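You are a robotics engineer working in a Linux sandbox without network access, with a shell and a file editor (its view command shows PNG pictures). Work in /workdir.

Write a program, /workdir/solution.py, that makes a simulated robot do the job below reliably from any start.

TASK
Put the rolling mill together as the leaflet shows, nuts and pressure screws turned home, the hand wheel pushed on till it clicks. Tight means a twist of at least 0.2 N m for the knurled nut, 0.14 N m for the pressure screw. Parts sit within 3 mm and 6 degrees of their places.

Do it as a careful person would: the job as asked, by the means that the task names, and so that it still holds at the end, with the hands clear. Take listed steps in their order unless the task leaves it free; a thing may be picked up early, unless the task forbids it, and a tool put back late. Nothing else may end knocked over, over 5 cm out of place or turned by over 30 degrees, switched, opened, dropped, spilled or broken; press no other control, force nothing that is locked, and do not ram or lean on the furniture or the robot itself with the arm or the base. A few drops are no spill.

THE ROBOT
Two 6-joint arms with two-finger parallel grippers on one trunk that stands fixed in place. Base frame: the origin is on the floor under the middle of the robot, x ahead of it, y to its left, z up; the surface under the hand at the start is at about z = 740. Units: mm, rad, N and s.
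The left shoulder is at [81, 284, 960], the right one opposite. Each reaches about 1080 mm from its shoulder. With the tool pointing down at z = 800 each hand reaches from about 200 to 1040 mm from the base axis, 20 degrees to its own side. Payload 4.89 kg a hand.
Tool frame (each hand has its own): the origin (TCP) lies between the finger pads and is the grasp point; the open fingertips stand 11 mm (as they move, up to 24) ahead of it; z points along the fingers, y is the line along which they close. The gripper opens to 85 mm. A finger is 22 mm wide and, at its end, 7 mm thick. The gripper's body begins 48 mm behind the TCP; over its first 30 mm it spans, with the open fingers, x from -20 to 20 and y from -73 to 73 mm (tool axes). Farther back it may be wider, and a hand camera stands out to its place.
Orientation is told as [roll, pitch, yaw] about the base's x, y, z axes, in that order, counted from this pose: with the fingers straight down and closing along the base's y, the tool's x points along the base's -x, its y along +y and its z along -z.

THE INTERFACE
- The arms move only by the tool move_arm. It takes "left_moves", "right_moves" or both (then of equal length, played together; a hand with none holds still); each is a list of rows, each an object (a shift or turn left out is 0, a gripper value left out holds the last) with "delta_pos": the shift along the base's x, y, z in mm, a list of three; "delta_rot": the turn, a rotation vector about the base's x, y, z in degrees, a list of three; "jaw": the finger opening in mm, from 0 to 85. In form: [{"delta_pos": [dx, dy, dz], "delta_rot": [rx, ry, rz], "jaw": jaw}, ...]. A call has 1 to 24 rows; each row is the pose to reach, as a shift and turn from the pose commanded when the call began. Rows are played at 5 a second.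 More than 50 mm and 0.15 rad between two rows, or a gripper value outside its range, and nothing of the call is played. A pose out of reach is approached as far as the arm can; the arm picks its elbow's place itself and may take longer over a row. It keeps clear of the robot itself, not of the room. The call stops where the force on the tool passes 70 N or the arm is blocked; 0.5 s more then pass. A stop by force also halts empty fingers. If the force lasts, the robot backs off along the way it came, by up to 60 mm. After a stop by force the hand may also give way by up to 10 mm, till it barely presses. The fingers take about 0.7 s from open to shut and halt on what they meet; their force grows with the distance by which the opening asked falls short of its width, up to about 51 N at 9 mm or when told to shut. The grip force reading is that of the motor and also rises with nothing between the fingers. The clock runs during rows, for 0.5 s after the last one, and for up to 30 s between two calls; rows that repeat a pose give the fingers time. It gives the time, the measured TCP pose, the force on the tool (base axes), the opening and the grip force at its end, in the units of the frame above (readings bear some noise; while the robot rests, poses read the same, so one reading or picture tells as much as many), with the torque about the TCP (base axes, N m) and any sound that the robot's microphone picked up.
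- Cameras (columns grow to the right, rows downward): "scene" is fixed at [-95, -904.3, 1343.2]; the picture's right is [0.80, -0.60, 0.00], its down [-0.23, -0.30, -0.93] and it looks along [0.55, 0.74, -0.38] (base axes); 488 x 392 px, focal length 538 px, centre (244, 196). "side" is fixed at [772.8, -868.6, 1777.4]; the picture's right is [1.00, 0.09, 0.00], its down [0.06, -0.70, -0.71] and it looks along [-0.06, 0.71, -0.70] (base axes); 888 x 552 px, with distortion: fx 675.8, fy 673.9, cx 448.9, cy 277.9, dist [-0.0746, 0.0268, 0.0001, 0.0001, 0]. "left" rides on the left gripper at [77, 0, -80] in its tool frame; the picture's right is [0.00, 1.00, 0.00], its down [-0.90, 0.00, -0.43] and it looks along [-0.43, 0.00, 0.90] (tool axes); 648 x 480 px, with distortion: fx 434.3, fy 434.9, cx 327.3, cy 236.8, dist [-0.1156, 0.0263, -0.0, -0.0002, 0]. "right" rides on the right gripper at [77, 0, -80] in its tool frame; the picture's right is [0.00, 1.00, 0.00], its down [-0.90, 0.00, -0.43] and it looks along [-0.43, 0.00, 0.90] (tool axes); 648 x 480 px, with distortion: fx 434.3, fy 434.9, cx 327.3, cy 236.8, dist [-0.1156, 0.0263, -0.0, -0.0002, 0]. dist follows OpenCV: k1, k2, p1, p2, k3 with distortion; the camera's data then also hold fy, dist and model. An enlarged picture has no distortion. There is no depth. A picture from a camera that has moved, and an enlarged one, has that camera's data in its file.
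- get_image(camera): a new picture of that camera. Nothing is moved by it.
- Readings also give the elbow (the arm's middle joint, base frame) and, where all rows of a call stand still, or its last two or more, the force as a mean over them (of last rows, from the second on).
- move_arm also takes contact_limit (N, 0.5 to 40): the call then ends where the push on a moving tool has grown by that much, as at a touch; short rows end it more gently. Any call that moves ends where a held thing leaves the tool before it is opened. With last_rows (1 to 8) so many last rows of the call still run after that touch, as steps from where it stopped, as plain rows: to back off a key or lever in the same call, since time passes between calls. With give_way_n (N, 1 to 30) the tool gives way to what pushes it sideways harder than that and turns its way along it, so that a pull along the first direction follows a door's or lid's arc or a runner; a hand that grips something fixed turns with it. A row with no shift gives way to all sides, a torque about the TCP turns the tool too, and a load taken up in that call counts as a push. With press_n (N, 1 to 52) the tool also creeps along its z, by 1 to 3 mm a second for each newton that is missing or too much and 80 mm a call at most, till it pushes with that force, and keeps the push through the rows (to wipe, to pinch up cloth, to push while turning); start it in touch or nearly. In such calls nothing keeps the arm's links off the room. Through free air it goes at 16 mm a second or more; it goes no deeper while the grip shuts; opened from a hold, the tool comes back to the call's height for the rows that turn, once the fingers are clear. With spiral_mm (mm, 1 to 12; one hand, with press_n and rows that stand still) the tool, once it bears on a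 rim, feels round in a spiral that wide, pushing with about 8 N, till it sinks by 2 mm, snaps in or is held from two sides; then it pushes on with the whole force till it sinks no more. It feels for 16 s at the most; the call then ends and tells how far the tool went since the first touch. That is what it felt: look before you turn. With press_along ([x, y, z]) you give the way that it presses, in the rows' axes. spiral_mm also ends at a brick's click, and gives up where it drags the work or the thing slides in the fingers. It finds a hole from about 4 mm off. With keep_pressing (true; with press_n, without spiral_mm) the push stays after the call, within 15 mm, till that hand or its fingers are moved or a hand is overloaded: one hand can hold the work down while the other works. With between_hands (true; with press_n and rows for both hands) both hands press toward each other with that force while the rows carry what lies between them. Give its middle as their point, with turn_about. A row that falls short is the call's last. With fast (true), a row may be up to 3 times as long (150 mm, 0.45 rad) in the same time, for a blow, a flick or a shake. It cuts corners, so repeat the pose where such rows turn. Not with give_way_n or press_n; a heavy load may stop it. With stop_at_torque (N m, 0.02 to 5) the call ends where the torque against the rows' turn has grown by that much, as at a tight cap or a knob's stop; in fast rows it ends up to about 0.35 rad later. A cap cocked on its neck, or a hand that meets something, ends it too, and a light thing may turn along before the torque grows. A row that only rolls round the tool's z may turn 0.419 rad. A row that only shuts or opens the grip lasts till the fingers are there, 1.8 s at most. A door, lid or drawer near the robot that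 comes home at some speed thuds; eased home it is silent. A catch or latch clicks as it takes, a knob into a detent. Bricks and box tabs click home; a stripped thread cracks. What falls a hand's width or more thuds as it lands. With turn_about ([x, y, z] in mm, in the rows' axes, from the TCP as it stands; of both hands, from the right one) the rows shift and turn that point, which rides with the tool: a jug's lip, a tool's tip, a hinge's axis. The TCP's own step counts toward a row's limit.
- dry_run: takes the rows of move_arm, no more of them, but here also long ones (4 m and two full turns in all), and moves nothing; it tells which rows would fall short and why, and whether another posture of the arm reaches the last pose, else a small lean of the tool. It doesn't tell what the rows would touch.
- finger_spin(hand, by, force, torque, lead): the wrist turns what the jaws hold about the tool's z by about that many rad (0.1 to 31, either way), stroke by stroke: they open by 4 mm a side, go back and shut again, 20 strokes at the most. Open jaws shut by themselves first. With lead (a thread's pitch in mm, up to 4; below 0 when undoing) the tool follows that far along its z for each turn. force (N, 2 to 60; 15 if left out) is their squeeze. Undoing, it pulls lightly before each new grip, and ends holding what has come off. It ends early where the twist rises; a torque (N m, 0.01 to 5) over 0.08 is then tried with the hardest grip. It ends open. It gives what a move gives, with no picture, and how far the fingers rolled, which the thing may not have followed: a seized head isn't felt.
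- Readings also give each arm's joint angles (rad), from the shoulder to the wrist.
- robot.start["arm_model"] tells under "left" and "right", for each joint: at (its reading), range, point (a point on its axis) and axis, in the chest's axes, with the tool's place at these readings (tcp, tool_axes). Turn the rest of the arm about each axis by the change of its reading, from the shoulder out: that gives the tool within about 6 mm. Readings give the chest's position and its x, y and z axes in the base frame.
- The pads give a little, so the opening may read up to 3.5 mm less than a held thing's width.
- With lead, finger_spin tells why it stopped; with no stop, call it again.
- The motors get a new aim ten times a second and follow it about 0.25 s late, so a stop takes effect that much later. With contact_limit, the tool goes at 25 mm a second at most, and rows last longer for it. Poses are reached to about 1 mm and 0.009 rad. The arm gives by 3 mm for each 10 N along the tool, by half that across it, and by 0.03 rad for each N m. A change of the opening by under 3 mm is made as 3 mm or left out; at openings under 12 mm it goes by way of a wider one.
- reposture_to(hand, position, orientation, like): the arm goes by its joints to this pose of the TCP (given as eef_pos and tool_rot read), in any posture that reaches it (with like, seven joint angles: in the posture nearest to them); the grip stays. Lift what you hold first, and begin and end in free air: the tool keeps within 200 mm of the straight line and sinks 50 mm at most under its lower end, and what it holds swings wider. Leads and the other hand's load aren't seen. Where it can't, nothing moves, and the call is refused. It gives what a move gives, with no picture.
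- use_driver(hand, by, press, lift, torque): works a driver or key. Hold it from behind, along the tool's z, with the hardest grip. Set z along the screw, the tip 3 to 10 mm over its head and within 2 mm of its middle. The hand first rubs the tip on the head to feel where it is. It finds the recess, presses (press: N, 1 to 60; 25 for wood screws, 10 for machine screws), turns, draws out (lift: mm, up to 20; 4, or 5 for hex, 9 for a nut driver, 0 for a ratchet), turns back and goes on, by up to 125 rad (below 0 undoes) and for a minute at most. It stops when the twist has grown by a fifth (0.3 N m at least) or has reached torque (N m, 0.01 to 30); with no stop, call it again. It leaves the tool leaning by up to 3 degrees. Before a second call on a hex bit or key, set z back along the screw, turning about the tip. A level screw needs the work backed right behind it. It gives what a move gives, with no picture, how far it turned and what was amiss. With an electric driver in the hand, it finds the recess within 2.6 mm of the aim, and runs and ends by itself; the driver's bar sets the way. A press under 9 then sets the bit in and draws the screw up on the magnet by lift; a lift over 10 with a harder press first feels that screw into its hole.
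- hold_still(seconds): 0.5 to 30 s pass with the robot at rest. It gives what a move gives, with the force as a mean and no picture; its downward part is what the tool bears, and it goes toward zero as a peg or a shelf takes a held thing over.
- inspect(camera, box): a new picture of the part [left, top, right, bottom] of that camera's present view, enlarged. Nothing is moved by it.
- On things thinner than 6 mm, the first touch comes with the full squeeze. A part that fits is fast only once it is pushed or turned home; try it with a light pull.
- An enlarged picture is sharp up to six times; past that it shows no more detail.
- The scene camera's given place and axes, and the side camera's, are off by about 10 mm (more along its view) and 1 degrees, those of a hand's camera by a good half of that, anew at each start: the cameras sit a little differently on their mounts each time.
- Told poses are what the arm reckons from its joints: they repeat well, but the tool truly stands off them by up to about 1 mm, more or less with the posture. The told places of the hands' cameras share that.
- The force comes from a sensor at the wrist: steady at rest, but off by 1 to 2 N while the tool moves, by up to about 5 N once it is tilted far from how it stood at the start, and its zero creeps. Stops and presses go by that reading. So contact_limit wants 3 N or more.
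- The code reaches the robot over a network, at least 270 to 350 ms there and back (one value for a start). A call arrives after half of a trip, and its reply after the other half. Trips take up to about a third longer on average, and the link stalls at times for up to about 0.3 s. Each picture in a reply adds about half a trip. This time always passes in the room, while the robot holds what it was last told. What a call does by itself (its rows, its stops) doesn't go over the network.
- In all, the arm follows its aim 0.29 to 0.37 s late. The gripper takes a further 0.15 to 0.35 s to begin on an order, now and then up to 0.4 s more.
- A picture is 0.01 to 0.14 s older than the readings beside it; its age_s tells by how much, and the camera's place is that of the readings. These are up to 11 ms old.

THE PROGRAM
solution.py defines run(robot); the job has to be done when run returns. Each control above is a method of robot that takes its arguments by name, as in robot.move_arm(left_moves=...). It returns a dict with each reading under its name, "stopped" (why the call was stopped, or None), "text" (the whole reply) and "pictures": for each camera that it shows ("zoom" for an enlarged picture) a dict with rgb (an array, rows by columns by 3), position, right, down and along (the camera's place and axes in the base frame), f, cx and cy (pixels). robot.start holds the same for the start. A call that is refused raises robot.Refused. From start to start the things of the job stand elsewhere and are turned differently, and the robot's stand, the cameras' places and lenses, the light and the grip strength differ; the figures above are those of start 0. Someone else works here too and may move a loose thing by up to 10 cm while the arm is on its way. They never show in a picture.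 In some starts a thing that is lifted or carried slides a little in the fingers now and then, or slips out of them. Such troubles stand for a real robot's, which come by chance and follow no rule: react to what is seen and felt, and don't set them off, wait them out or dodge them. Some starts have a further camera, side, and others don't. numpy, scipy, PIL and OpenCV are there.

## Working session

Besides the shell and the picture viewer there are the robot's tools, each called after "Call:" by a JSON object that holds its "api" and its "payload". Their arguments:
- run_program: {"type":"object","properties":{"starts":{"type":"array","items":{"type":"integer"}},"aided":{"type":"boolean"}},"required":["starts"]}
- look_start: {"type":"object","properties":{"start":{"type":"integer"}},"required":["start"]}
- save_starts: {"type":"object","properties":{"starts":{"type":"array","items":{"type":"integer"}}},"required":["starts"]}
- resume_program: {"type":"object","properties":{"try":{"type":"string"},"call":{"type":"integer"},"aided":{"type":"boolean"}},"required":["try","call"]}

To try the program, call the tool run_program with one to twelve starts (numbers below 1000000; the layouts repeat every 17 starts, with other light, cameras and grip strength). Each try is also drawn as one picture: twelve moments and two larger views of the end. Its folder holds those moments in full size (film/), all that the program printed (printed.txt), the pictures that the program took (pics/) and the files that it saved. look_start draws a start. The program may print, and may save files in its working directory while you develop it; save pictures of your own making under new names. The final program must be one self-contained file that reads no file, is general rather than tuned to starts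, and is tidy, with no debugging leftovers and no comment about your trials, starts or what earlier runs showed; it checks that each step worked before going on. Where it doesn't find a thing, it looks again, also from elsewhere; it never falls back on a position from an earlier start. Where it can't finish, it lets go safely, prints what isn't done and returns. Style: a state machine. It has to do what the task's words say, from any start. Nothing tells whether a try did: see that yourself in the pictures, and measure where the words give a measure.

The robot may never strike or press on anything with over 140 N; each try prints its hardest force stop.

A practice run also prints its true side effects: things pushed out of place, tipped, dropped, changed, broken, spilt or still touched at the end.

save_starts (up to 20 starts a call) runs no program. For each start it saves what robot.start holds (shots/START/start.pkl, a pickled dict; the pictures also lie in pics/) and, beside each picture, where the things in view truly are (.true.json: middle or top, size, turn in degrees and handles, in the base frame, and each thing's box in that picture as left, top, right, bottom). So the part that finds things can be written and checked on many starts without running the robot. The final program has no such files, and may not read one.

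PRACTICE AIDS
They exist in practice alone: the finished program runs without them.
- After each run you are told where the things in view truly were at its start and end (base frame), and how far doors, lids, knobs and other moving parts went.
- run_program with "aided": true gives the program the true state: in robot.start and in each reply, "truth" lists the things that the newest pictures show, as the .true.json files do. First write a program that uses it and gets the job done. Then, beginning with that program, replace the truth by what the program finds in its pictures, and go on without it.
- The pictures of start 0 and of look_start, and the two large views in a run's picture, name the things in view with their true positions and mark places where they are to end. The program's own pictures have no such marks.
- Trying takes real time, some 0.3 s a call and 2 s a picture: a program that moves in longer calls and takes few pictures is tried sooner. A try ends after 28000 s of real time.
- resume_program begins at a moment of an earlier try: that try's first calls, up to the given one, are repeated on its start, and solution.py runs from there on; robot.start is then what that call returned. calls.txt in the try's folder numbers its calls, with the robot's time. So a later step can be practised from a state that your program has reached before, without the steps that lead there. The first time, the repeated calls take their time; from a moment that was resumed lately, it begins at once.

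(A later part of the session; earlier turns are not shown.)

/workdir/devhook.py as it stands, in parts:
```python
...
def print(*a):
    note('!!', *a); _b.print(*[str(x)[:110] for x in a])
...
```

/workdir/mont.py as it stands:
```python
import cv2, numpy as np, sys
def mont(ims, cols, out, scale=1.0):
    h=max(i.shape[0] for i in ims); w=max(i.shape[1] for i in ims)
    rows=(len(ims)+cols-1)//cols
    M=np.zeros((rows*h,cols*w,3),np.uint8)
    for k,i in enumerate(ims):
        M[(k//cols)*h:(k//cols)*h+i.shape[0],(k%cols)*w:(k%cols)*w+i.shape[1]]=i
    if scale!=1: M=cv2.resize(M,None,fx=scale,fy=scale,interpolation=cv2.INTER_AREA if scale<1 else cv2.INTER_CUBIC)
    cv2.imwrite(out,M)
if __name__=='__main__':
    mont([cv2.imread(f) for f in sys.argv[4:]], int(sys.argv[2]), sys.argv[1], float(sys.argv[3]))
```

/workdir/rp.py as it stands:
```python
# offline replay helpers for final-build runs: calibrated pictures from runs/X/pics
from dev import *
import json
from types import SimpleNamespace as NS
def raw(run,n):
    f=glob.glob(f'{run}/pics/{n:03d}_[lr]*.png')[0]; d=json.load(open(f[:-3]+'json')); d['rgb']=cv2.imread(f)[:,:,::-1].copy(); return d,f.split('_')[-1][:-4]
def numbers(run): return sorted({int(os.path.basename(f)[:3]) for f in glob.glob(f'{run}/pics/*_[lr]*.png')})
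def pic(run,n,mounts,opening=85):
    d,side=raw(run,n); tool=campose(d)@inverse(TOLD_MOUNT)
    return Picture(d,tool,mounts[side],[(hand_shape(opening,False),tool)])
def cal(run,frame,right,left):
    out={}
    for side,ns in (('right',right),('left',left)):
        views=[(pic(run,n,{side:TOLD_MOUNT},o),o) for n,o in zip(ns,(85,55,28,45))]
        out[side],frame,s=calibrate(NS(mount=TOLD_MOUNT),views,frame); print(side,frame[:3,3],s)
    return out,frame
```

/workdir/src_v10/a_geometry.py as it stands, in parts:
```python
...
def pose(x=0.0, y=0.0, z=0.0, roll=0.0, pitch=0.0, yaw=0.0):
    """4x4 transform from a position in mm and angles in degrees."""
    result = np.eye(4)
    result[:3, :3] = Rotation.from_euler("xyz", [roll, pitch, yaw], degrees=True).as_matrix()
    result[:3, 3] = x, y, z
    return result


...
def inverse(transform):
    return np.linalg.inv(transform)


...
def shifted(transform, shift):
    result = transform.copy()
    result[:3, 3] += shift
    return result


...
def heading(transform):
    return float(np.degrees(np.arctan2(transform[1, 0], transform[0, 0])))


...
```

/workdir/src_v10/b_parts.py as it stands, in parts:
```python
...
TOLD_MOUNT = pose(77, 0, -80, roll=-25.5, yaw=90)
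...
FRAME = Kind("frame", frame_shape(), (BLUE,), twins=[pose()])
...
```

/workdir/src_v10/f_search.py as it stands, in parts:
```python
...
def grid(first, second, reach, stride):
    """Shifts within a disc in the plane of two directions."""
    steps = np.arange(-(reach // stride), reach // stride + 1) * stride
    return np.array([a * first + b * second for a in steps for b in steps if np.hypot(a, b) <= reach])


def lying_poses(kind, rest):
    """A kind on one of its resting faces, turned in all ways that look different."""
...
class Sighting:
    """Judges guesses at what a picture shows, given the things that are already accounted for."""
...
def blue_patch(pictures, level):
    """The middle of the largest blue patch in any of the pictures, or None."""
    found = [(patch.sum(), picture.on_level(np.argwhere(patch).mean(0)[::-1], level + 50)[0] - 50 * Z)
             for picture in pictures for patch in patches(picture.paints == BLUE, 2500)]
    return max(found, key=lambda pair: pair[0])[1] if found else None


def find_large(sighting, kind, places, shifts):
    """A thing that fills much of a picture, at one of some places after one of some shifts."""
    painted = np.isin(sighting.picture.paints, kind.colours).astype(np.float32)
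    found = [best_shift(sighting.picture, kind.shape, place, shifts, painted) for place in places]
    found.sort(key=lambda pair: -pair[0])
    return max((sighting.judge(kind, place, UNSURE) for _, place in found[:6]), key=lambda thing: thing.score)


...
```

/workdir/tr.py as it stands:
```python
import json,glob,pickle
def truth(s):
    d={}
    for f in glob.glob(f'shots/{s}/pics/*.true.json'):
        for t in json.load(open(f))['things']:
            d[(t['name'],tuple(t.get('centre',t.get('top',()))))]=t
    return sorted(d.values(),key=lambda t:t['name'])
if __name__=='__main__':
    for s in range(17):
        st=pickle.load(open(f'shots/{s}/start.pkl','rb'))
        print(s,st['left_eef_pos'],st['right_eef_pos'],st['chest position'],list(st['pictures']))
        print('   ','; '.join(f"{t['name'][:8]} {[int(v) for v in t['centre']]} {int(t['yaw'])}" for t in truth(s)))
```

```bash
cd /workdir; cat src/f_search.py; sed -n 140,260p runs/063_start511/calls.txt | awk '{printf "%s:%s:%s ", $1,$2,substr($4,1,1)}'
```

```text
# ---------------------------------------------------------------- finding things


def with_contents(holder):
    """A holder and what comes in it, as one shape."""
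    prisms = [prism.placed(place) for kind, place in holder.contents for prism in kind.shape.prisms]
    return Shape([*holder.shape.prisms, *prisms], spacing=2.5)


LOOKS = {kind: with_contents(kind) if kind.contents else kind.shape for kind in [FRAME, LEAFLET, *HOLDERS, *PARTS]}


def best_shift(picture, shape, place, shifts, painted=None, blockers=None):
    """Of many shifts of a shape, the one with most of its edges (and its colour) in the picture: score and place."""
    into = inverse(picture.camera)
    if blockers is None:
        index, normals = picture.facing_edges(shape, into @ place)
    else:
        index, _, normals = picture.outline(shape, into @ place, blockers)
    if len(index) < 12:
        return 0.0, place
    count = 90
    chosen = np.linspace(0, len(index) - 1, count).astype(int)
    bins = np.round(np.arctan2(*normals[chosen].T[::-1]) / np.pi * DIRECTIONS).astype(int) % DIRECTIONS
    points = apply(into @ place, np.vstack([shape.points[index[chosen]], shape.core[:30]])).astype(np.float32)
    x, y = picture.bent(*(points.T[:, None] + (into[:3, :3] @ shifts.T).astype(np.float32)[:, :, None]))
    rows, columns = picture.rgb.shape[:2]
    inside = (x > 0) & (x < columns - 1) & (y > 0) & (y < rows - 1)
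    at = ((y + 0.5).astype(np.int32) * columns + (x + 0.5).astype(np.int32)) * inside
    scores = (picture.edge_maps.take(at[:, :count] + bins * rows * columns) * inside[:, :count]).mean(1)
    if painted is not None:
        scores *= (painted.take(at[:, count:]) * inside[:, count:]).mean(1)
    best = np.argmax(scores)
    return scores[best], shifted(place, shifts[best])


def grid(first, second, reach, stride):
    """Shifts within a disc in the plane of two directions."""
    steps = np.arange(-(reach // stride), reach // stride + 1) * stride
    return np.array([a * first + b * second for a in steps for b in steps if np.hypot(a, b) <= reach])


def lying_poses(kind, rest):
    """A kind on one of its resting faces, turned in all ways that look different."""
    if kind.spin is not None and abs(rest[2, :3] @ kind.spin) > 0.99:
        return [rest]
    span = 360 / sum((rest @ twin @ inverse(rest))[2, 2] > 0.9999 for twin in kind.twins)
    count = int(span / min(12.0, 280 / LOOKS[kind].radius)) + 1
    return [pose(yaw=yaw) @ rest for yaw in np.linspace(0, span, count, endpoint=False)]


def guesses(picture, kind, rests, region, level, samples=500):
    """The likeliest places of a thing that lies at a level with its middle in a region of the picture, with scores."""
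    shape = LOOKS[kind]
    rows, columns = np.nonzero(grown(region, 2))
    stride = max(2, int(np.sqrt(len(rows) / samples)) + 1)
    pixels = np.c_[columns, rows][(rows % stride == 0) & (columns % stride == 0)]
    painted = cv2.GaussianBlur(np.isin(picture.paints, kind.colours).astype(np.float32), (0, 0), 1.5)
    for rest in rests if len(pixels) else ():
        spots = picture.on_level(pixels, level + apply(rest, shape.centre)[2])
        middle = np.median(spots, 0)
        places = [shifted(turned, middle - apply(turned, shape.centre)) for turned in lying_poses(kind, rest)]
        if min(picture.silhouette(shape, place).sum() for place in places[::len(places) // 3 + 1]) < 2.5 * region.sum():
            found = [best_shift(picture, shape, place, spots - middle, painted) for place in places]
            yield from sorted(found, key=lambda pair: -pair[0])[:3]


REACH_OF_SPOT = Shape([cylinder(75, 0, 30, count=16)], spacing=30)
FRAME_PLAY = (1.2, 1.2, 1.2, 0.12, 0.12, 0.2)
LYING = (5, 5, 0.6, 0.3, 0.3, 8)
UNSURE = (8, 8, 8, 1, 1, 5)
LEANING = (6, 6, 6, 8, 8, 8)


def settle(picture, shape, place, spread=LYING, reaches=(4, 3, 2, 1.2, 0.7), blockers=(), axes=np.eye(4)):
    """Fit the place of a thing to a picture. Returns it and the share of its edges that show there."""
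    pivot = axes.copy()
    pivot[:3, 3] = apply(place, shape.centre)
    camera, local = inverse(picture.camera) @ pivot, inverse(pivot) @ place
    x, support, _ = fit_edges([(picture, shape, blockers)], lambda x: [camera @ twist(x) @ local], spread, reaches)
    return pivot @ twist(x) @ local, support[0]


# The score above which a thing is beyond doubt.
CLEAR = 0.64


class Sighting:
    """Judges guesses at what a picture shows, given the things that are already accounted for."""

    def __init__(self, picture, level, things=(), backdrop=None):
        self.picture, self.level = picture, level
        self.backdrop = masked(picture, picture.blockers, 3) | (False if backdrop is None else backdrop)
        self.masks = {}
        for thing in things:
            self.account_for(thing)

    def account_for(self, thing):
        self.masks[thing] = self.picture.silhouette(thing.kind.shape, thing.place, 4)

    def explained(self, but=None):
        return np.any([self.backdrop, *(mask for thing, mask in self.masks.items() if thing is not but)], 0)

    def blockers(self, but=None):
        return [(thing.kind.shape, thing.place) for thing, mask in self.masks.items()
                if thing is not but and mask.any()]

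    def colour_match(self, kind, place, but=None):
        """The share of a thing that should show at a place, and the share of that which has its colour."""
        points = apply(inverse(self.picture.camera) @ place, LOOKS[kind].core)
        shown = self.picture.shows(points, self.blockers(but))
        if not shown.any():
            return 0.0, 0.0
        x, y = np.round(self.picture.pixels(points[shown])).astype(int).T
        return shown.mean(), np.isin(self.picture.paints[y, x], kind.colours).mean()

    def right_way_round(self, kind, place, but):
        """The place of a thing, or one of its rivals if the thing's own hue fills that outline clearly better."""
        shown, hues = ~self.explained(but), self.picture.tints[..., :2]
        covered = self.picture.silhouette(kind.shape, place) & shown
        if covered.sum() < 200:
            return place
        own = np.median(hues[covered], 0)
        votes = np.sign(hues @ own - 0.45 * own @ own) * shown
        best, most = place, votes[covered].sum()
        for turn in kind.rivals:
            count = votes[self.picture.silhouette(kind.shape, place @ turn)].sum()
            if count > most + 0.025 * covered.sum():
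                best, most = place @ turn, count
        return best

    def by_hub(self, place):
        """The place of a standing wheel, turned round if its hub shows on the other side."""
        red, turned = np.where(self.picture.paints == RED, 1, -1), place @ pose(yaw=180)
        covered, rival = (self.picture.silhouette(WHEEL.shape, one) for one in (place, turned))
        note("hub", (red[rival].sum() - red[covered].sum()) / max(covered.sum(), 1))
        return turned if red[rival].sum() > red[covered].sum() + 0.03 * covered.sum() else place

    def along_spokes(self, place):
        """The place of a fallen wheel, turned so that its four spokes lie along its own x and z."""
        angles = np.radians(np.arange(0, 360, 3))
        pixels = self.picture.project(apply(place, 26 * np.c_[np.sin(angles), 0 * angles, np.cos(angles)]))
        inside = self.picture.contains(pixels)
        red = self.picture.paints[tuple(np.round(pixels[inside]).astype(int).T[::-1])] == RED
        return place @ pose(pitch=np.degrees(np.angle(np.exp(4j * angles[inside][red]).sum())) / 4)

    def judge(self, kind, place, spread=LYING, but=None):
        """The thing fitted near a place, with a score from 0 to 1 for how well it explains the picture there."""
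        place, support = settle(self.picture, LOOKS[kind], place, spread, blockers=self.blockers(but))
        if kind.hollow and spread is LYING:
            place = self.right_way_round(kind, place, but)
            place, support = settle(self.picture, LOOKS[kind], place, spread, blockers=self.blockers(but))
        if kind is WHEEL and abs(place[2, 1]) > 0.6:
            place = self.along_spokes(place)
        elif kind is WHEEL and spread is LYING:
            place = settle(self.picture, kind.shape, self.by_hub(place), blockers=self.blockers(but))[0]
        shown, match = self.colour_match(kind, place, but)
        covered = self.picture.silhouette(LOOKS[kind], place)
        ring = grown(covered, 6) & ~grown(covered, 3)
        spill = (np.isin(self.picture.paints, kind.colours) & ~self.explained(but))[ring].sum() / max(ring.sum(), 1)
        return Thing(kind, place, score=support * min(1.0, 1.1 * match) * (1 - 0.8 * spill) * min(1.0, 0.35 + shown))

    def locate(self, kind, place, but=None):
        """The thing that best fits the picture within a few millimetres of a place."""
        starts = [place, best_shift(self.picture, kind.shape, place, grid(X, Y, 10, 1), None, self.blockers(but))[1]]
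        if kind.stand is not None:
            starts += [place @ pose(x=x) for x in (3, -3)]
        if kind is SCREW:
            starts += [place @ pose(yaw=yaw) for yaw in (12, -12)]
        if place[2, 2] < 0.99:
            starts += [place @ turn for turn in kind.rivals]

        def merit(thing):
            edges = self.picture.facing_edges(kind.shape, inverse(self.picture.camera) @ thing.place)[0]
            return thing.score * len(edges) ** 0.15

        return max((self.judge(kind, start, but=but) for start in starts), key=merit)

    def is_free(self, thing):
        """Whether no known thing takes up its room, but for the holder that it comes in."""
        others = (other for other in self.masks if thing.kind not in dict(other.kind.contents))
        return not any(thing.overlaps(other) for other in others)

    def in_holders(self, kinds):
        """Things of these kinds that stand in the holders and are not accounted for."""
        found = []
        for holder in list(self.masks):
            for kind, slot in holder.kind.contents:
                place = holder.place @ slot
                vacant = kind in kinds and self.is_free(Thing(kind, place))
                if vacant and (thing := self.locate(kind, place)).score > 0.4:
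                    self.account_for(thing)
                    found.append(thing)
        return found

    def identify(self, kinds, patch, upright):
        """The thing that best explains a patch of the picture, or None."""
        rough = []
        for kind in kinds:
            painted = patch & np.isin(self.picture.paints, kind.colours)
            rests = kind.rests if kind.stand is None else [kind.stand, *kind.rests]
            if painted.sum() > 0.15 * patch.sum():
                found = guesses(self.picture, kind, rests[:1] if upright else rests, painted, self.level)
                rough += [(score, kind, place) for score, place in found]
        rough.sort(key=lambda entry: -entry[0])
        things = [self.judge(kind, place) for score, kind, place in rough[:8 if upright else 20]
                  if score > 0.6 * rough[0][0]]
        return max(things, key=lambda thing: thing.score, default=None)

    def reconsider(self, thing, seen, kinds, upright=False):
        """A known thing as it is `seen` here, or in its stead what explains its patch clearly better."""
        if seen.score > CLEAR or thing.kind.stand is not None:
            return seen
        mask = self.masks.pop(thing)
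        patch = grown(mask, 8) & (self.picture.paints != GREEN) & ~self.explained()
        other = self.identify([kind for kind in kinds if not kind.contents], patch, upright)
        better = other and other.score > max(seen.score + 0.08, thing.score, other.kind.sure) and self.is_free(other)
        self.masks[thing] = mask
        return other if better else seen

    def discover(self, kinds, upright):
        """Things of these kinds among what is not accounted for, and the spots that stay unexplained."""
        eye = self.picture.camera[:3, 3]
        least = 200 * (self.picture.focal[0] / max(eye[2] - self.level, 150)) ** 2 * 0.6
        found, spots = self.in_holders(kinds), []
        queue = patches((self.picture.paints != GREEN) & ~self.explained(), least)
        while queue:
            patch = queue.pop(0)
            thing = self.identify(kinds, patch, upright)
            if thing is None or thing.score < thing.kind.sure or not self.is_free(thing):
                spots.append(self.picture.on_level(np.argwhere(patch).mean(0)[::-1], self.level + 10)[0])
                continue
            new = [Thing(kind, thing.place @ place, score=thing.score) for kind, place in thing.kind.contents]
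            thing.loose = not new
            for one in [thing, *new]:
                self.account_for(one)
                found.append(one)
            queue += [rest for rest in patches(patch & ~self.explained(), least) if rest.sum() < 0.9 * patch.sum()]
        return found, spots


def patches(mask, least):
    """The connected parts of a mask that have at least so many pixels, the largest first."""
    count, labels, stats, _ = cv2.connectedComponentsWithStats(grown(grown(mask, -2), 2).astype(np.uint8))
    order = 1 + np.argsort(-stats[1:count, cv2.CC_STAT_AREA])
    return [labels == label for label in order if stats[label, cv2.CC_STAT_AREA] >= least]


def masked(picture, solids, margin):
    mask = np.zeros(picture.rgb.shape[:2], bool)
    for shape, place in solids:
        mask |= picture.silhouette(shape, place)
    return grown(mask, margin)


def fit_to_all(sightings, kind, place):
    """A thing in any pose, fitted to several pictures from a guess that suits the first."""
    first, shape = sightings[0], kind.shape
    place = settle(first.picture, shape, place, LEANING, (7, 5, 3, 2), first.blockers())[0]
    depths = np.outer(np.arange(-30, 50), unit(first.picture.camera[:3, 3] - apply(place, shape.centre)))
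    along_ray = [best_shift(other.picture, shape, place, depths) for other in sightings[1:]]
    place = max(along_ray, key=lambda pair: pair[0])[1]
    pivot = pose(*apply(place, shape.centre))
    sights = [(sighting.picture, shape, sighting.blockers()) for sighting in sightings]

    def changed(x):
        return pivot @ twist(x) @ inverse(pivot) @ place

    x, _, _ = fit_edges(sights, lambda x: [inverse(picture.camera) @ changed(x) for picture, *_ in sights],
                        LEANING, (4, 3, 2, 1.2, 0.8))
    scores = sorted(sighting.judge(kind, changed(x), FRAME_PLAY).score for sighting in sightings)
    return Thing(kind, changed(x), score=float(np.sqrt(scores[-1] * scores[-2])))


def find_leaning(sightings, kind, spot):
    """A part that lies near a spot on or against other things, from two or more pictures; or None."""
    found = []
    for index, first in enumerate(sightings[:2]):
        known = [mask for thing, mask in first.masks.items() if thing.kind in PARTS]
        region = (first.picture.silhouette(REACH_OF_SPOT, pose(*spot)) & np.isin(first.picture.paints, kind.colours)
                  & ~np.any([first.backdrop, *known], 0))
        rough = guesses(first.picture, kind, kind.leanings, region, first.level + 5, 3000)
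        for _, place in sorted(rough, key=lambda pair: -pair[0])[:20]:
            thing = fit_to_all(sightings[index:] + sightings[:index], kind, place)
            lowest = apply(thing.place, kind.shape.corners)[:, 2].min()
            if thing.score > kind.sure - 0.03 and lowest > first.level - 4 and first.is_free(thing):
                found.append(thing)
    return max(found, key=lambda thing: thing.score, default=None)


def blue_patch(pictures, level):
    """The middle of the largest blue patch in any of the pictures, or None."""
    found = [(patch.sum(), picture.on_level(np.argwhere(patch).mean(0)[::-1], level + 50)[0] - 50 * Z)
             for picture in pictures for patch in patches(picture.paints == BLUE, 2500)]
    return max(found, key=lambda pair: pair[0])[1] if found else None


def find_large(sighting, kind, places, shifts):
    """A thing that fills much of a picture, at one of some places after one of some shifts."""
    painted = np.isin(sighting.picture.paints, kind.colours).astype(np.float32)
    found = [best_shift(sighting.picture, kind.shape, place, shifts, painted) for place in places]
    found.sort(key=lambda pair: -pair[0])
    return max((sighting.judge(kind, place, UNSURE) for _, place in found[:6]), key=lambda thing: thing.score)


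def calibrate(hand, views, place):
    """Find how a hand's camera sits, from (picture, opening) views of the frame and of its own fingers.

    Returns the mount, the frame's place, and the share of the frame's edges that fit.
    """
    pictures = [picture for picture, _ in views]
    sightings = []
    for picture in pictures:
        near = best_shift(picture, FRAME.shape, place, grid(X, Y, 26, 2), blockers=())[1]
        sightings.append(inverse(picture.camera) @ settle(picture, FRAME.shape, near, UNSURE, (6, 5, 4, 3, 2, 1))[0])

    def standing(x):
        return moved(place, np.r_[x[:3], 0, 0, x[3]])

    def disagreement(x):
        gaps = [difference(picture.camera @ twist(x[4:]) @ seen, standing(x)) * (1, 1, 0.5, 4, 4, 4)
                for picture, seen in zip(pictures, sightings)]
        return np.concatenate([*gaps, x / (50, 50, 10, 20, 8, 8, 8, 1, 1, 1)])

    x = least_squares(disagreement, np.zeros(10), loss="soft_l1").x
    place, rough = standing(x), hand.mount @ twist(x[4:])

    def mounted(x):
        lens = np.array([[1 + x[6], 0, x[7], 0], [0, 1 + x[6], x[8], 0], [0, 0, 1, 0], [0, 0, 0, 1]])
        return rough @ twist(x[:6]) @ lens

    pads = [np.diag([1, side, 1, 1.0]) @ pose(0, opening / 2, fingertip(opening))
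            for _, opening in views for side in (1, -1)]
    sights = []
    for picture in pictures:
        picture.mount = rough
        bare = copy.copy(picture)
        bare.blockers = []
        sights = [*sights, (bare, PAD, ()), (bare, PAD, ())]
    sights += [(picture, FRAME.shape, ()) for picture in pictures]

    def places(x):
        back, errors = inverse(mounted(x[4:13])), x[13:].reshape(-1, 6)
        return [back @ pad for pad in pads] + [back @ inverse(picture.tool @ twist(error)) @ standing(x)
                                               for picture, error in zip(pictures, errors)]

    spread = [2, 2, 2, 0.5, 2, 2, 3, 0.4, 0.4, 0.4, 0.01, 0.004, 0.004] + [0.4, 0.4, 0.4, 0.05, 0.05, 0.05] * len(views)
    x, support, _ = fit_edges(sights, places, spread, (2.5, 2, 1.5, 1, 0.7, 0.5, 0.4))
    return mounted(x[4:13]), standing(x), np.median(support[len(pads):])
140:392.1:m 141:392.4:g 142:398.2:m 143:401.6:m 144:402.0:g 145:406.2:m 146:406.6:g 147:410.5:m 148:410.9:g 149:414.6:m 150:414.9:g 151:418.6:m 152:418.9:g 153:425.0:m 154:425.4:g 155:433.1:m 156:439.1:m 157:439.5:g 158:445.3:m 159:445.7:g 160:456.7:m 161:461.2:m 162:461.6:g 163:465.4:m 164:469.6:m 165:471.7:m 166:472.1:g 167:478.2:m 168:481.9:m 169:482.3:g 170:485.8:m 171:486.1:g 172:489.9:m 173:490.3:g 174:494.6:m 175:495.1:g 176:498.7:m 177:499.1:g 178:504.5:m 179:504.9:g 180:512.4:m 181:518.0:m 182:518.4:g 183:523.3:m 184:523.7:g 185:532.9:m 186:539.5:m 187:541.6:m 188:542.0:g 189:545.7:m 190:549.0:m 191:554.9:m 192:556.6:m 193:557.0:g 194:562.6:m 195:565.9:m 196:566.3:g 197:570.4:m 198:570.8:g 199:574.0:m 200:574.4:g 201:578.7:m 202:579.1:g 203:581.9:m 204:582.3:g 205:587.3:m 206:587.6:g 207:595.3:m 208:601.0:m 209:601.4:g 210:606.5:m 211:606.8:g 212:617.3:m 213:621.7:m 214:622.1:g 215:625.8:m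 216:629.1:m 217:631.6:m 218:631.9:g 219:638.0:m 220:641.6:m 221:642.0:g 222:645.4:m 223:645.8:g 224:649.0:m 225:649.3:g 226:652.9:m 227:653.3:g 228:657.5:m 229:657.9:g 230:663.9:m 231:664.2:g 232:672.0:m 233:677.7:m 234:678.0:g 235:683.0:m 236:683.4:g 237:693.0:m 238:699.7:m 239:701.6:m 240:702.0:g 241:705.8:m 242:709.1:m 243:714.9:m 244:716.8:m 245:717.2:g 246:722.7:m 247:726.0:m 248:726.4:g 249:729.7:m 250:730.1:g 251:733.2:m 252:733.6:g 253:737.2:m 254:737.6:g 255:740.4:m 256:740.8:g 257:745.6:m 258:746.0:g 259:753.6:m 260:759.3:m 
```

```bash
cd /workdir; cat view/_m.py; python3 view/_m.py runs/063_start511 34,37,39,42,45,48,51,56; ls runs/063_start511/pics | grep png | head -90 | tr '\n' ' '
```

```text
import sys,cv2,numpy as np
d=sys.argv[1]; ns=sys.argv[2].split(','); cols=int(sys.argv[3]) if len(sys.argv)>3 else 3
import glob
ims=[]
for n in ns:
    f=glob.glob(f'{d}/pics/{int(n):03d}_*.png')[0]
    im=cv2.imread(f); im=cv2.resize(im,(520,385),interpolation=cv2.INTER_AREA); cv2.putText(im,n,(4,20),0,.7,(0,255,255),2); ims.append(im)
while len(ims)%cols: ims.append(np.zeros_like(ims[0]))
cv2.imwrite('view/a.png',np.vstack([np.hstack(ims[i:i+cols]) for i in range(0,len(ims),cols)]))
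000_left.png 000_right.png 000_scene.png 000_side.png 001_left.png 002_right.png 006_right.png 008_right.png 011_right.png 014_right.png 016_right.png 022_left.png 024_left.png 027_left.png 029_left.png 032_left.png 034_left.png 038_left.png 040_left.png 043_left.png 046_left.png 049_left.png 054_right.png 056_right.png 061_left.png 064_left.png 068_left.png 070_left.png 074_left.png 077_left.png 079_left.png 082_left.png 084_left.png 089_left.png 093_left.png 095_left.png 098_left.png 100_left.png 102_left.png 105_left.png 109_right.png 111_right.png 115_left.png 117_left.png 119_left.png 122_left.png 124_left.png 126_left.png 128_left.png 131_left.png 133_left.png 137_right.png 139_right.png 143_left.png 147_left.png 151_left.png 153_left.png 155_left.png 157_left.png 160_left.png 162_left.png 166_right.png 168_right.png 172_left.png 176_left.png 179_left.png 182_left.png 184_left.png 186_left.png 188_left.png 190_left.png 194_right.png 196_right.png 200_left.png 204_left.png 208_left.png 210_left.png 212_left.png 214_left.png 216_left.png 218_left.png 222_right.png 224_right.png 229_left.png 234_left.png 237_left.png 240_left.png 242_left.png 244_left.png 246_left.png Traceback (most recent call last):
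  File "/workdir/view/_m.py", line 6, in <module>
    f=glob.glob(f'{d}/pics/{int(n):03d}_*.png')[0]
      ~~~~~~~~~~~~~~~~~~~~~~~~~~~~~~~~~~~~~~~~~^^^
IndexError: list index out of range
```

```bash
cd /workdir; python3 view/_m.py runs/063_start511 34,38,40,43,46,49,61,64,68,70,74,77
```

```text
(no output)
```

View /workdir/view/a.png

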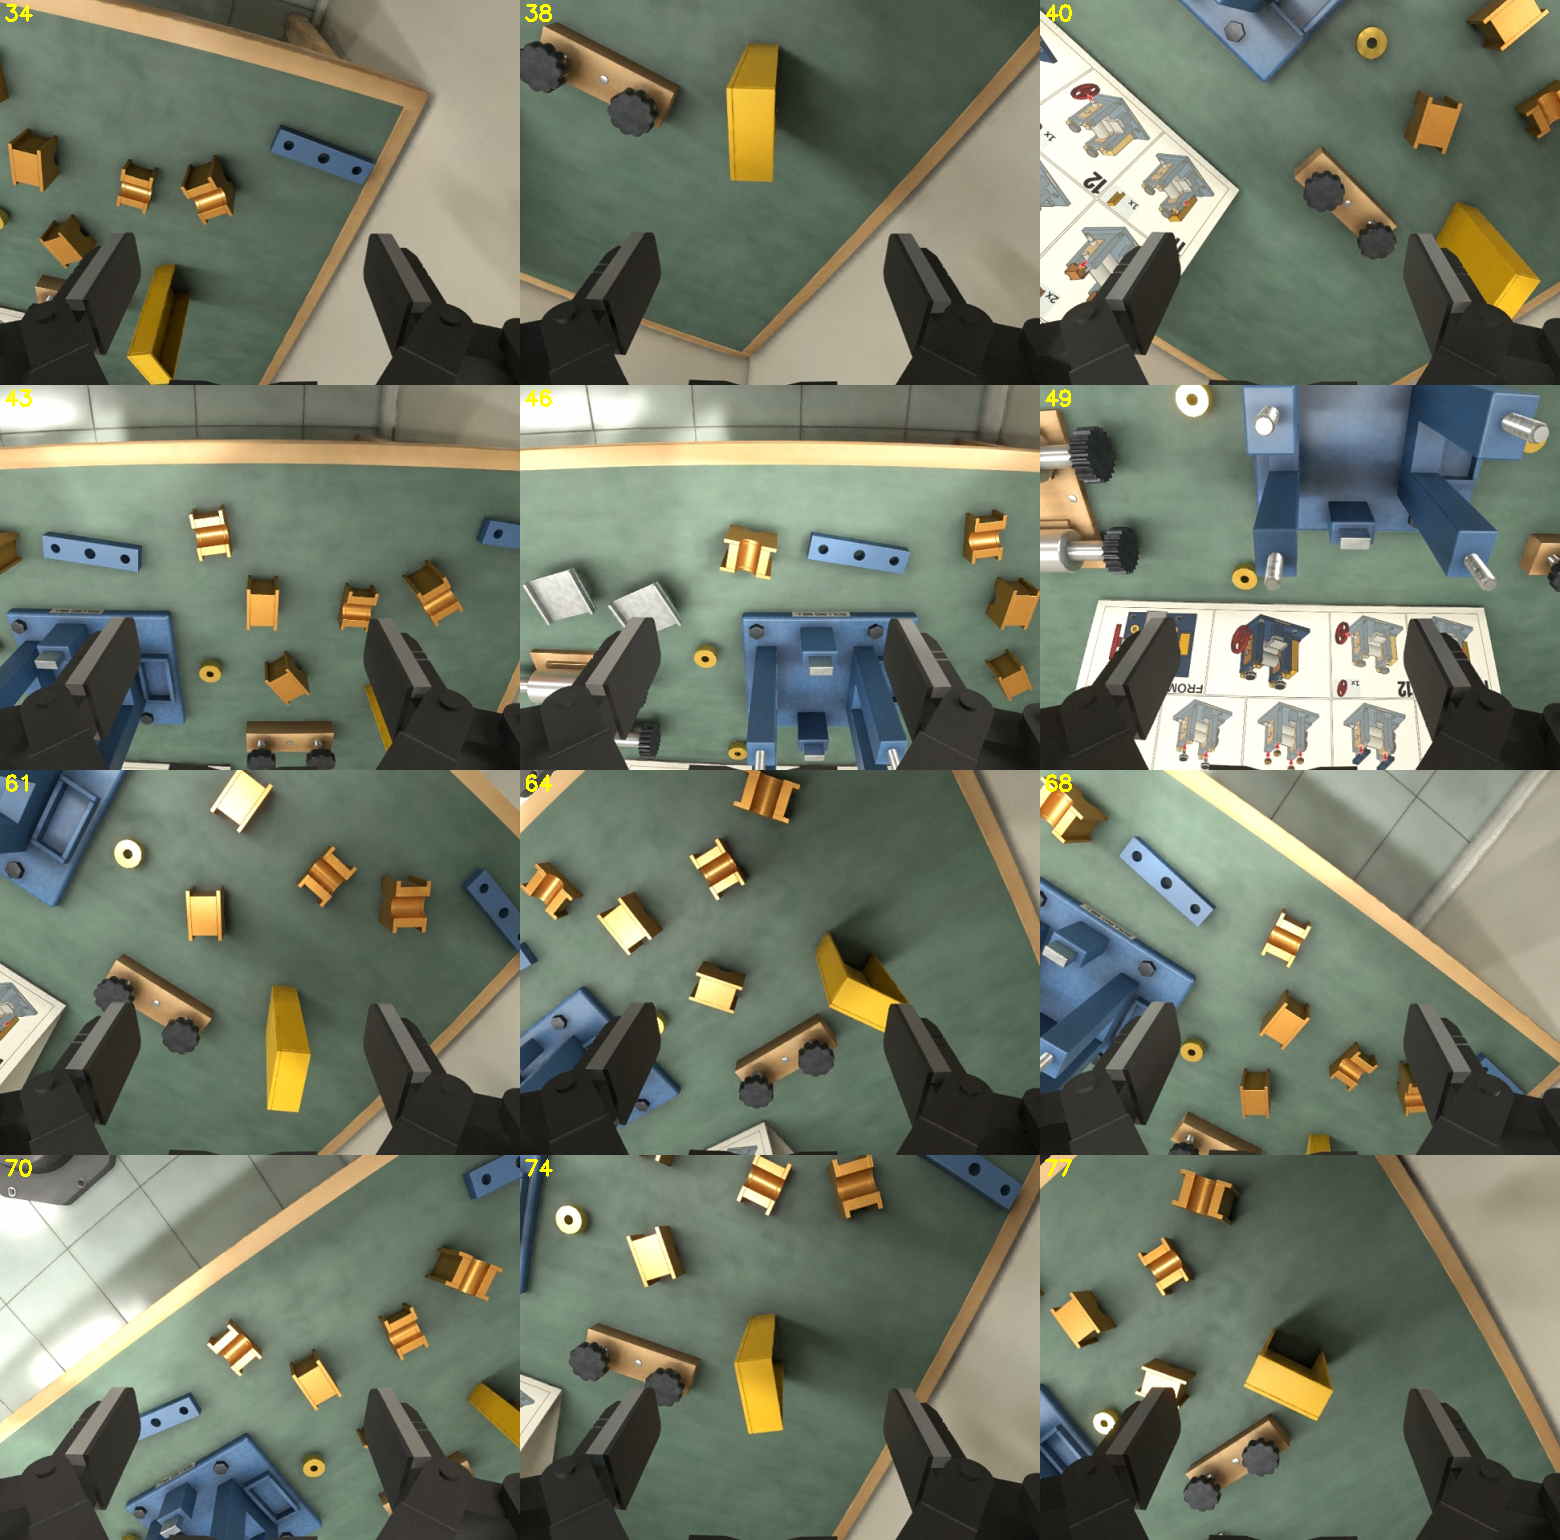

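```bash
cd /workdir; export OMP_NUM_THREADS=1 OPENBLAS_NUM_THREADS=1; cat dev.py | head -40; cat t37.py | head -60; python3 view/_m.py runs/063_start511 84,89,93,115,117,143,147,172,200,204,229,234
```

```text
import pickle,glob,os,sys
def load(*names):
    g={'note':print}
    for f in sorted(glob.glob('/workdir/src/*.py')):
        if not names or os.path.basename(f)[0] in names: exec(compile(open(f).read(),f,'exec'),g)
    return g
globals().update(load(*os.environ.get('MODS','')))
from mont import mont
def campose(p):
    T=np.eye(4); R=np.c_[p['right'],p['down'],p['along']]; u,_,v=np.linalg.svd(R); T[:3,:3]=u@v; T[:3,3]=p['position']; return T
def toolpose(st,h):
    return pose(*st[h+'_eef_pos'],*np.degrees(st[h+'_tool_rot']))@np.diag([-1.,1,-1,1])
def told_mount(start,h):
    s=pickle.load(open(f'/workdir/shots/{start}/start.pkl','rb')); return inverse(toolpose(s,h))@campose(s['pictures'][h])
def P(run,name,mounts=None,start=0):
    d=pickle.load(open(glob.glob(f'/workdir/runs/{run}*/{name}.pkl')[0],'rb')); st=d['state']
    h='left' if np.linalg.norm(d['position']-st['left_eef_pos'])<130 else 'right'
    m=told_mount(start,h)
    p=Picture(d,campose(d)@inverse(m),m if mounts is None else mounts[h]); p.hand=h; p.width=st[h+'_grip_width']; p.name=name
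    return p
def draw(pic,items,scale=1,im=None):
    if im is None: im=cv2.resize(pic.rgb[...,::-1],None,fx=scale,fy=scale,interpolation=cv2.INTER_CUBIC)
    for it in items:
        sh,seen=it[:2]
        i,px,n=pic.outline(sh,seen,it[2] if len(it)>2 else ())
        for q in px: cv2.circle(im,tuple(np.round(((q+.5)*scale-.5)*16).astype(int)),12,(255,0,255),-1,cv2.LINE_AA,4)
    return im
def fitdims(build,dims,free,pics,places,spread,reaches,blockers=lambda k:()):
    """joint fit of poses and dimensions"""
    dims=dict(dims); spread=np.r_[spread,[2.0]*len(free)]; n=len(spread)-len(free); x=np.zeros(n)
    for reach in reaches:
        sh=build(**dims); seen=places(x); nud=[places(x+.01*r) for r in np.eye(n)]
        dP=[]
        for f in free:
            e=build(**{**dims,f:dims[f]+.01}).edges[sh.index]; dP.append(e[:,0]+sh.share[:,None]*(e[:,1]-e[:,0]))
        A=[];g=[];w=[];W=[];sup=[]
        for k,p in enumerate(pics):
            i,px,nm=p.outline(sh,seen[k],blockers(k)); pts=sh.points[i]
            if len(i)<5: sup.append(0); continue
            sc=p.focal[0]/np.median(apply(seen[k],pts)[:,2]); wd=max(reach*sc,1.5)
from dev import *
import re,sys
from types import SimpleNamespace as NS
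Sighting.by_hub.__globals__['note']=lambda *a: None
runs=sorted(glob.glob("runs/03[2-7]*")+glob.glob("runs/054*"))[int(sys.argv[1])::2]
for run in runs:
    if not os.path.exists(run+'/log.txt'): continue
    L=open(run+'/log.txt').read(); part=L[L.index('== survey'):L.index('== choose')]
    part=part[part.index('leaflet'):] if 'leaflet' in part else part
    ns=re.findall(r'\[p(\d+) ',part)
    if not ns or not os.path.exists(f'{run}/p{ns[0]}.pkl'): print(run,'no pics'); continue
    d=pickle.load(open(f'{run}/p{ns[0]}.pkl','rb'))['state']
    th=[Thing(ALLK[n],q,l,s) for n,q,l,s in d['things']][:2]
    bench=Bench(th[0].place,[]); bench.frame,bench.leaflet=th; bench.things=th; crew=Crew([],bench)
    job=NS(bench=bench,steps=leaflet(),done={}); job.lacking=lambda:Job.lacking(job)
    for n in ns: crew.refresh(PP(f'{run}/p{n}.pkl'),Job.loose_kinds(job))
    s=int(run.split('start')[1]); T=[t for t in truth(s%17) if t['name']=='feed table']
    ft=[t for t in bench.things if t.kind is FEED_TABLE]
    print(run[5:],len(ns),'lacking',[k.name for k in job.lacking()],len(bench.things),[(round(float(min(np.linalg.norm(t.centre-x['centre']) for x in T)),1),round(float(t.score),2)) for t in ft],'wheel',[round(heading(t.place)) for t in bench.things if t.kind is WHEEL],flush=True)
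```

View /workdir/view/a.png

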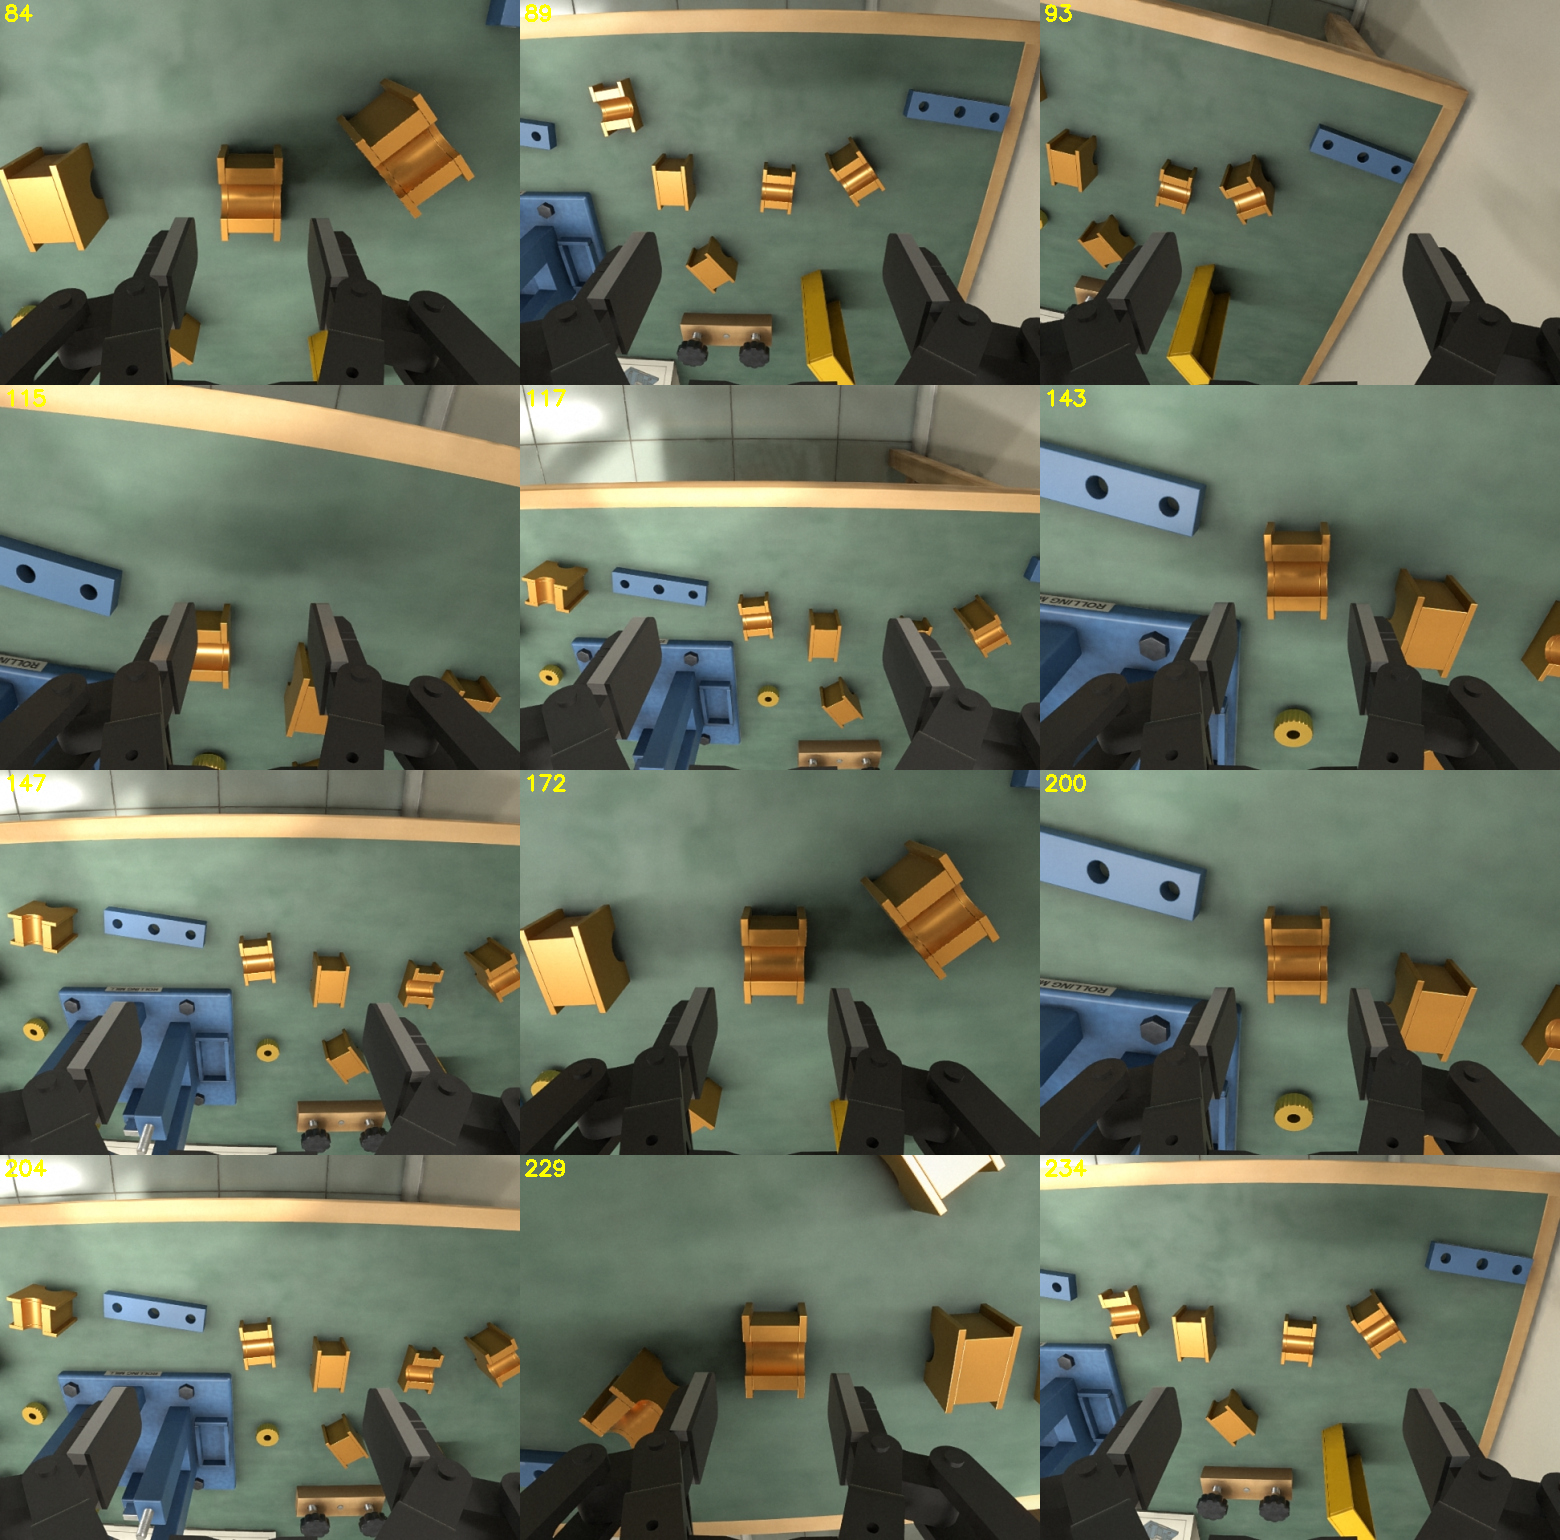

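```bash
cd /workdir; export OMP_NUM_THREADS=1 OPENBLAS_NUM_THREADS=1; cat > t40.py <<'E'
from rp import *
run='runs/063_start511'
p=pic(run,6,{'right':TOLD_MOUNT})
spot=blue_patch([p],740.)
places=[shifted(t,spot) for t in lying_poses(FRAME,pose())]
fr=find_large(Sighting(p,740.),FRAME,places,grid(X,Y,54,3))
print(fr.place[:3,3],heading(fr.place),fr.score)
f0=pose(*fr.place[:2,3],740.,yaw=heading(fr.place))
m,f=cal(run,f0,(8,11,14,16),(22,24,27,29))
for s in m: print(s,np.round(inverse(TOLD_MOUNT)@m[s],4))
print(heading(f))
print([t for t in truth(511%17) if 'frame' in t['name'] or 'saddle' in t['name']])
E
python3 t40.py; python3 view/_m.py runs/063_start511 8,11,14,16,22,24,27,29 4
```

```text
[851.7   94.62 739.87] -0.393991991463304 0.7679266183568392
right [850.4  100.48 739.18] 0.7131647330189562
left [849.6   99.66 734.68] 0.7161560524174213
right [[ 1.    0.    0.01  0.4 ]
 [-0.    1.    0.    1.27]
 [-0.01 -0.    1.    1.67]
 [ 0.    0.    0.    1.  ]]
left [[  0.99   0.    -0.     3.9 ]
 [ -0.     0.99   0.     6.53]
 [ -0.    -0.     1.   -13.5 ]
 [  0.     0.     0.     1.  ]]
-0.05690643212915553
[{'name': 'saddle bearing', 'centre': [679.0, 257.0, 750.0], 'size': [30.0, 45.0, 20.0], 'yaw': -82.0, 'tilt': 0, 'foot_top_z': [740.0, 760.0], 'box': [235, 180, 274, 230]}, {'name': 'saddle bearing', 'centre': [759.0, 402.0, 750.0], 'size': [30.0, 45.0, 20.0], 'yaw': -95.0, 'tilt': 0, 'foot_top_z': [740.0, 760.0], 'box': [370, 248, 403, 291]}]
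```

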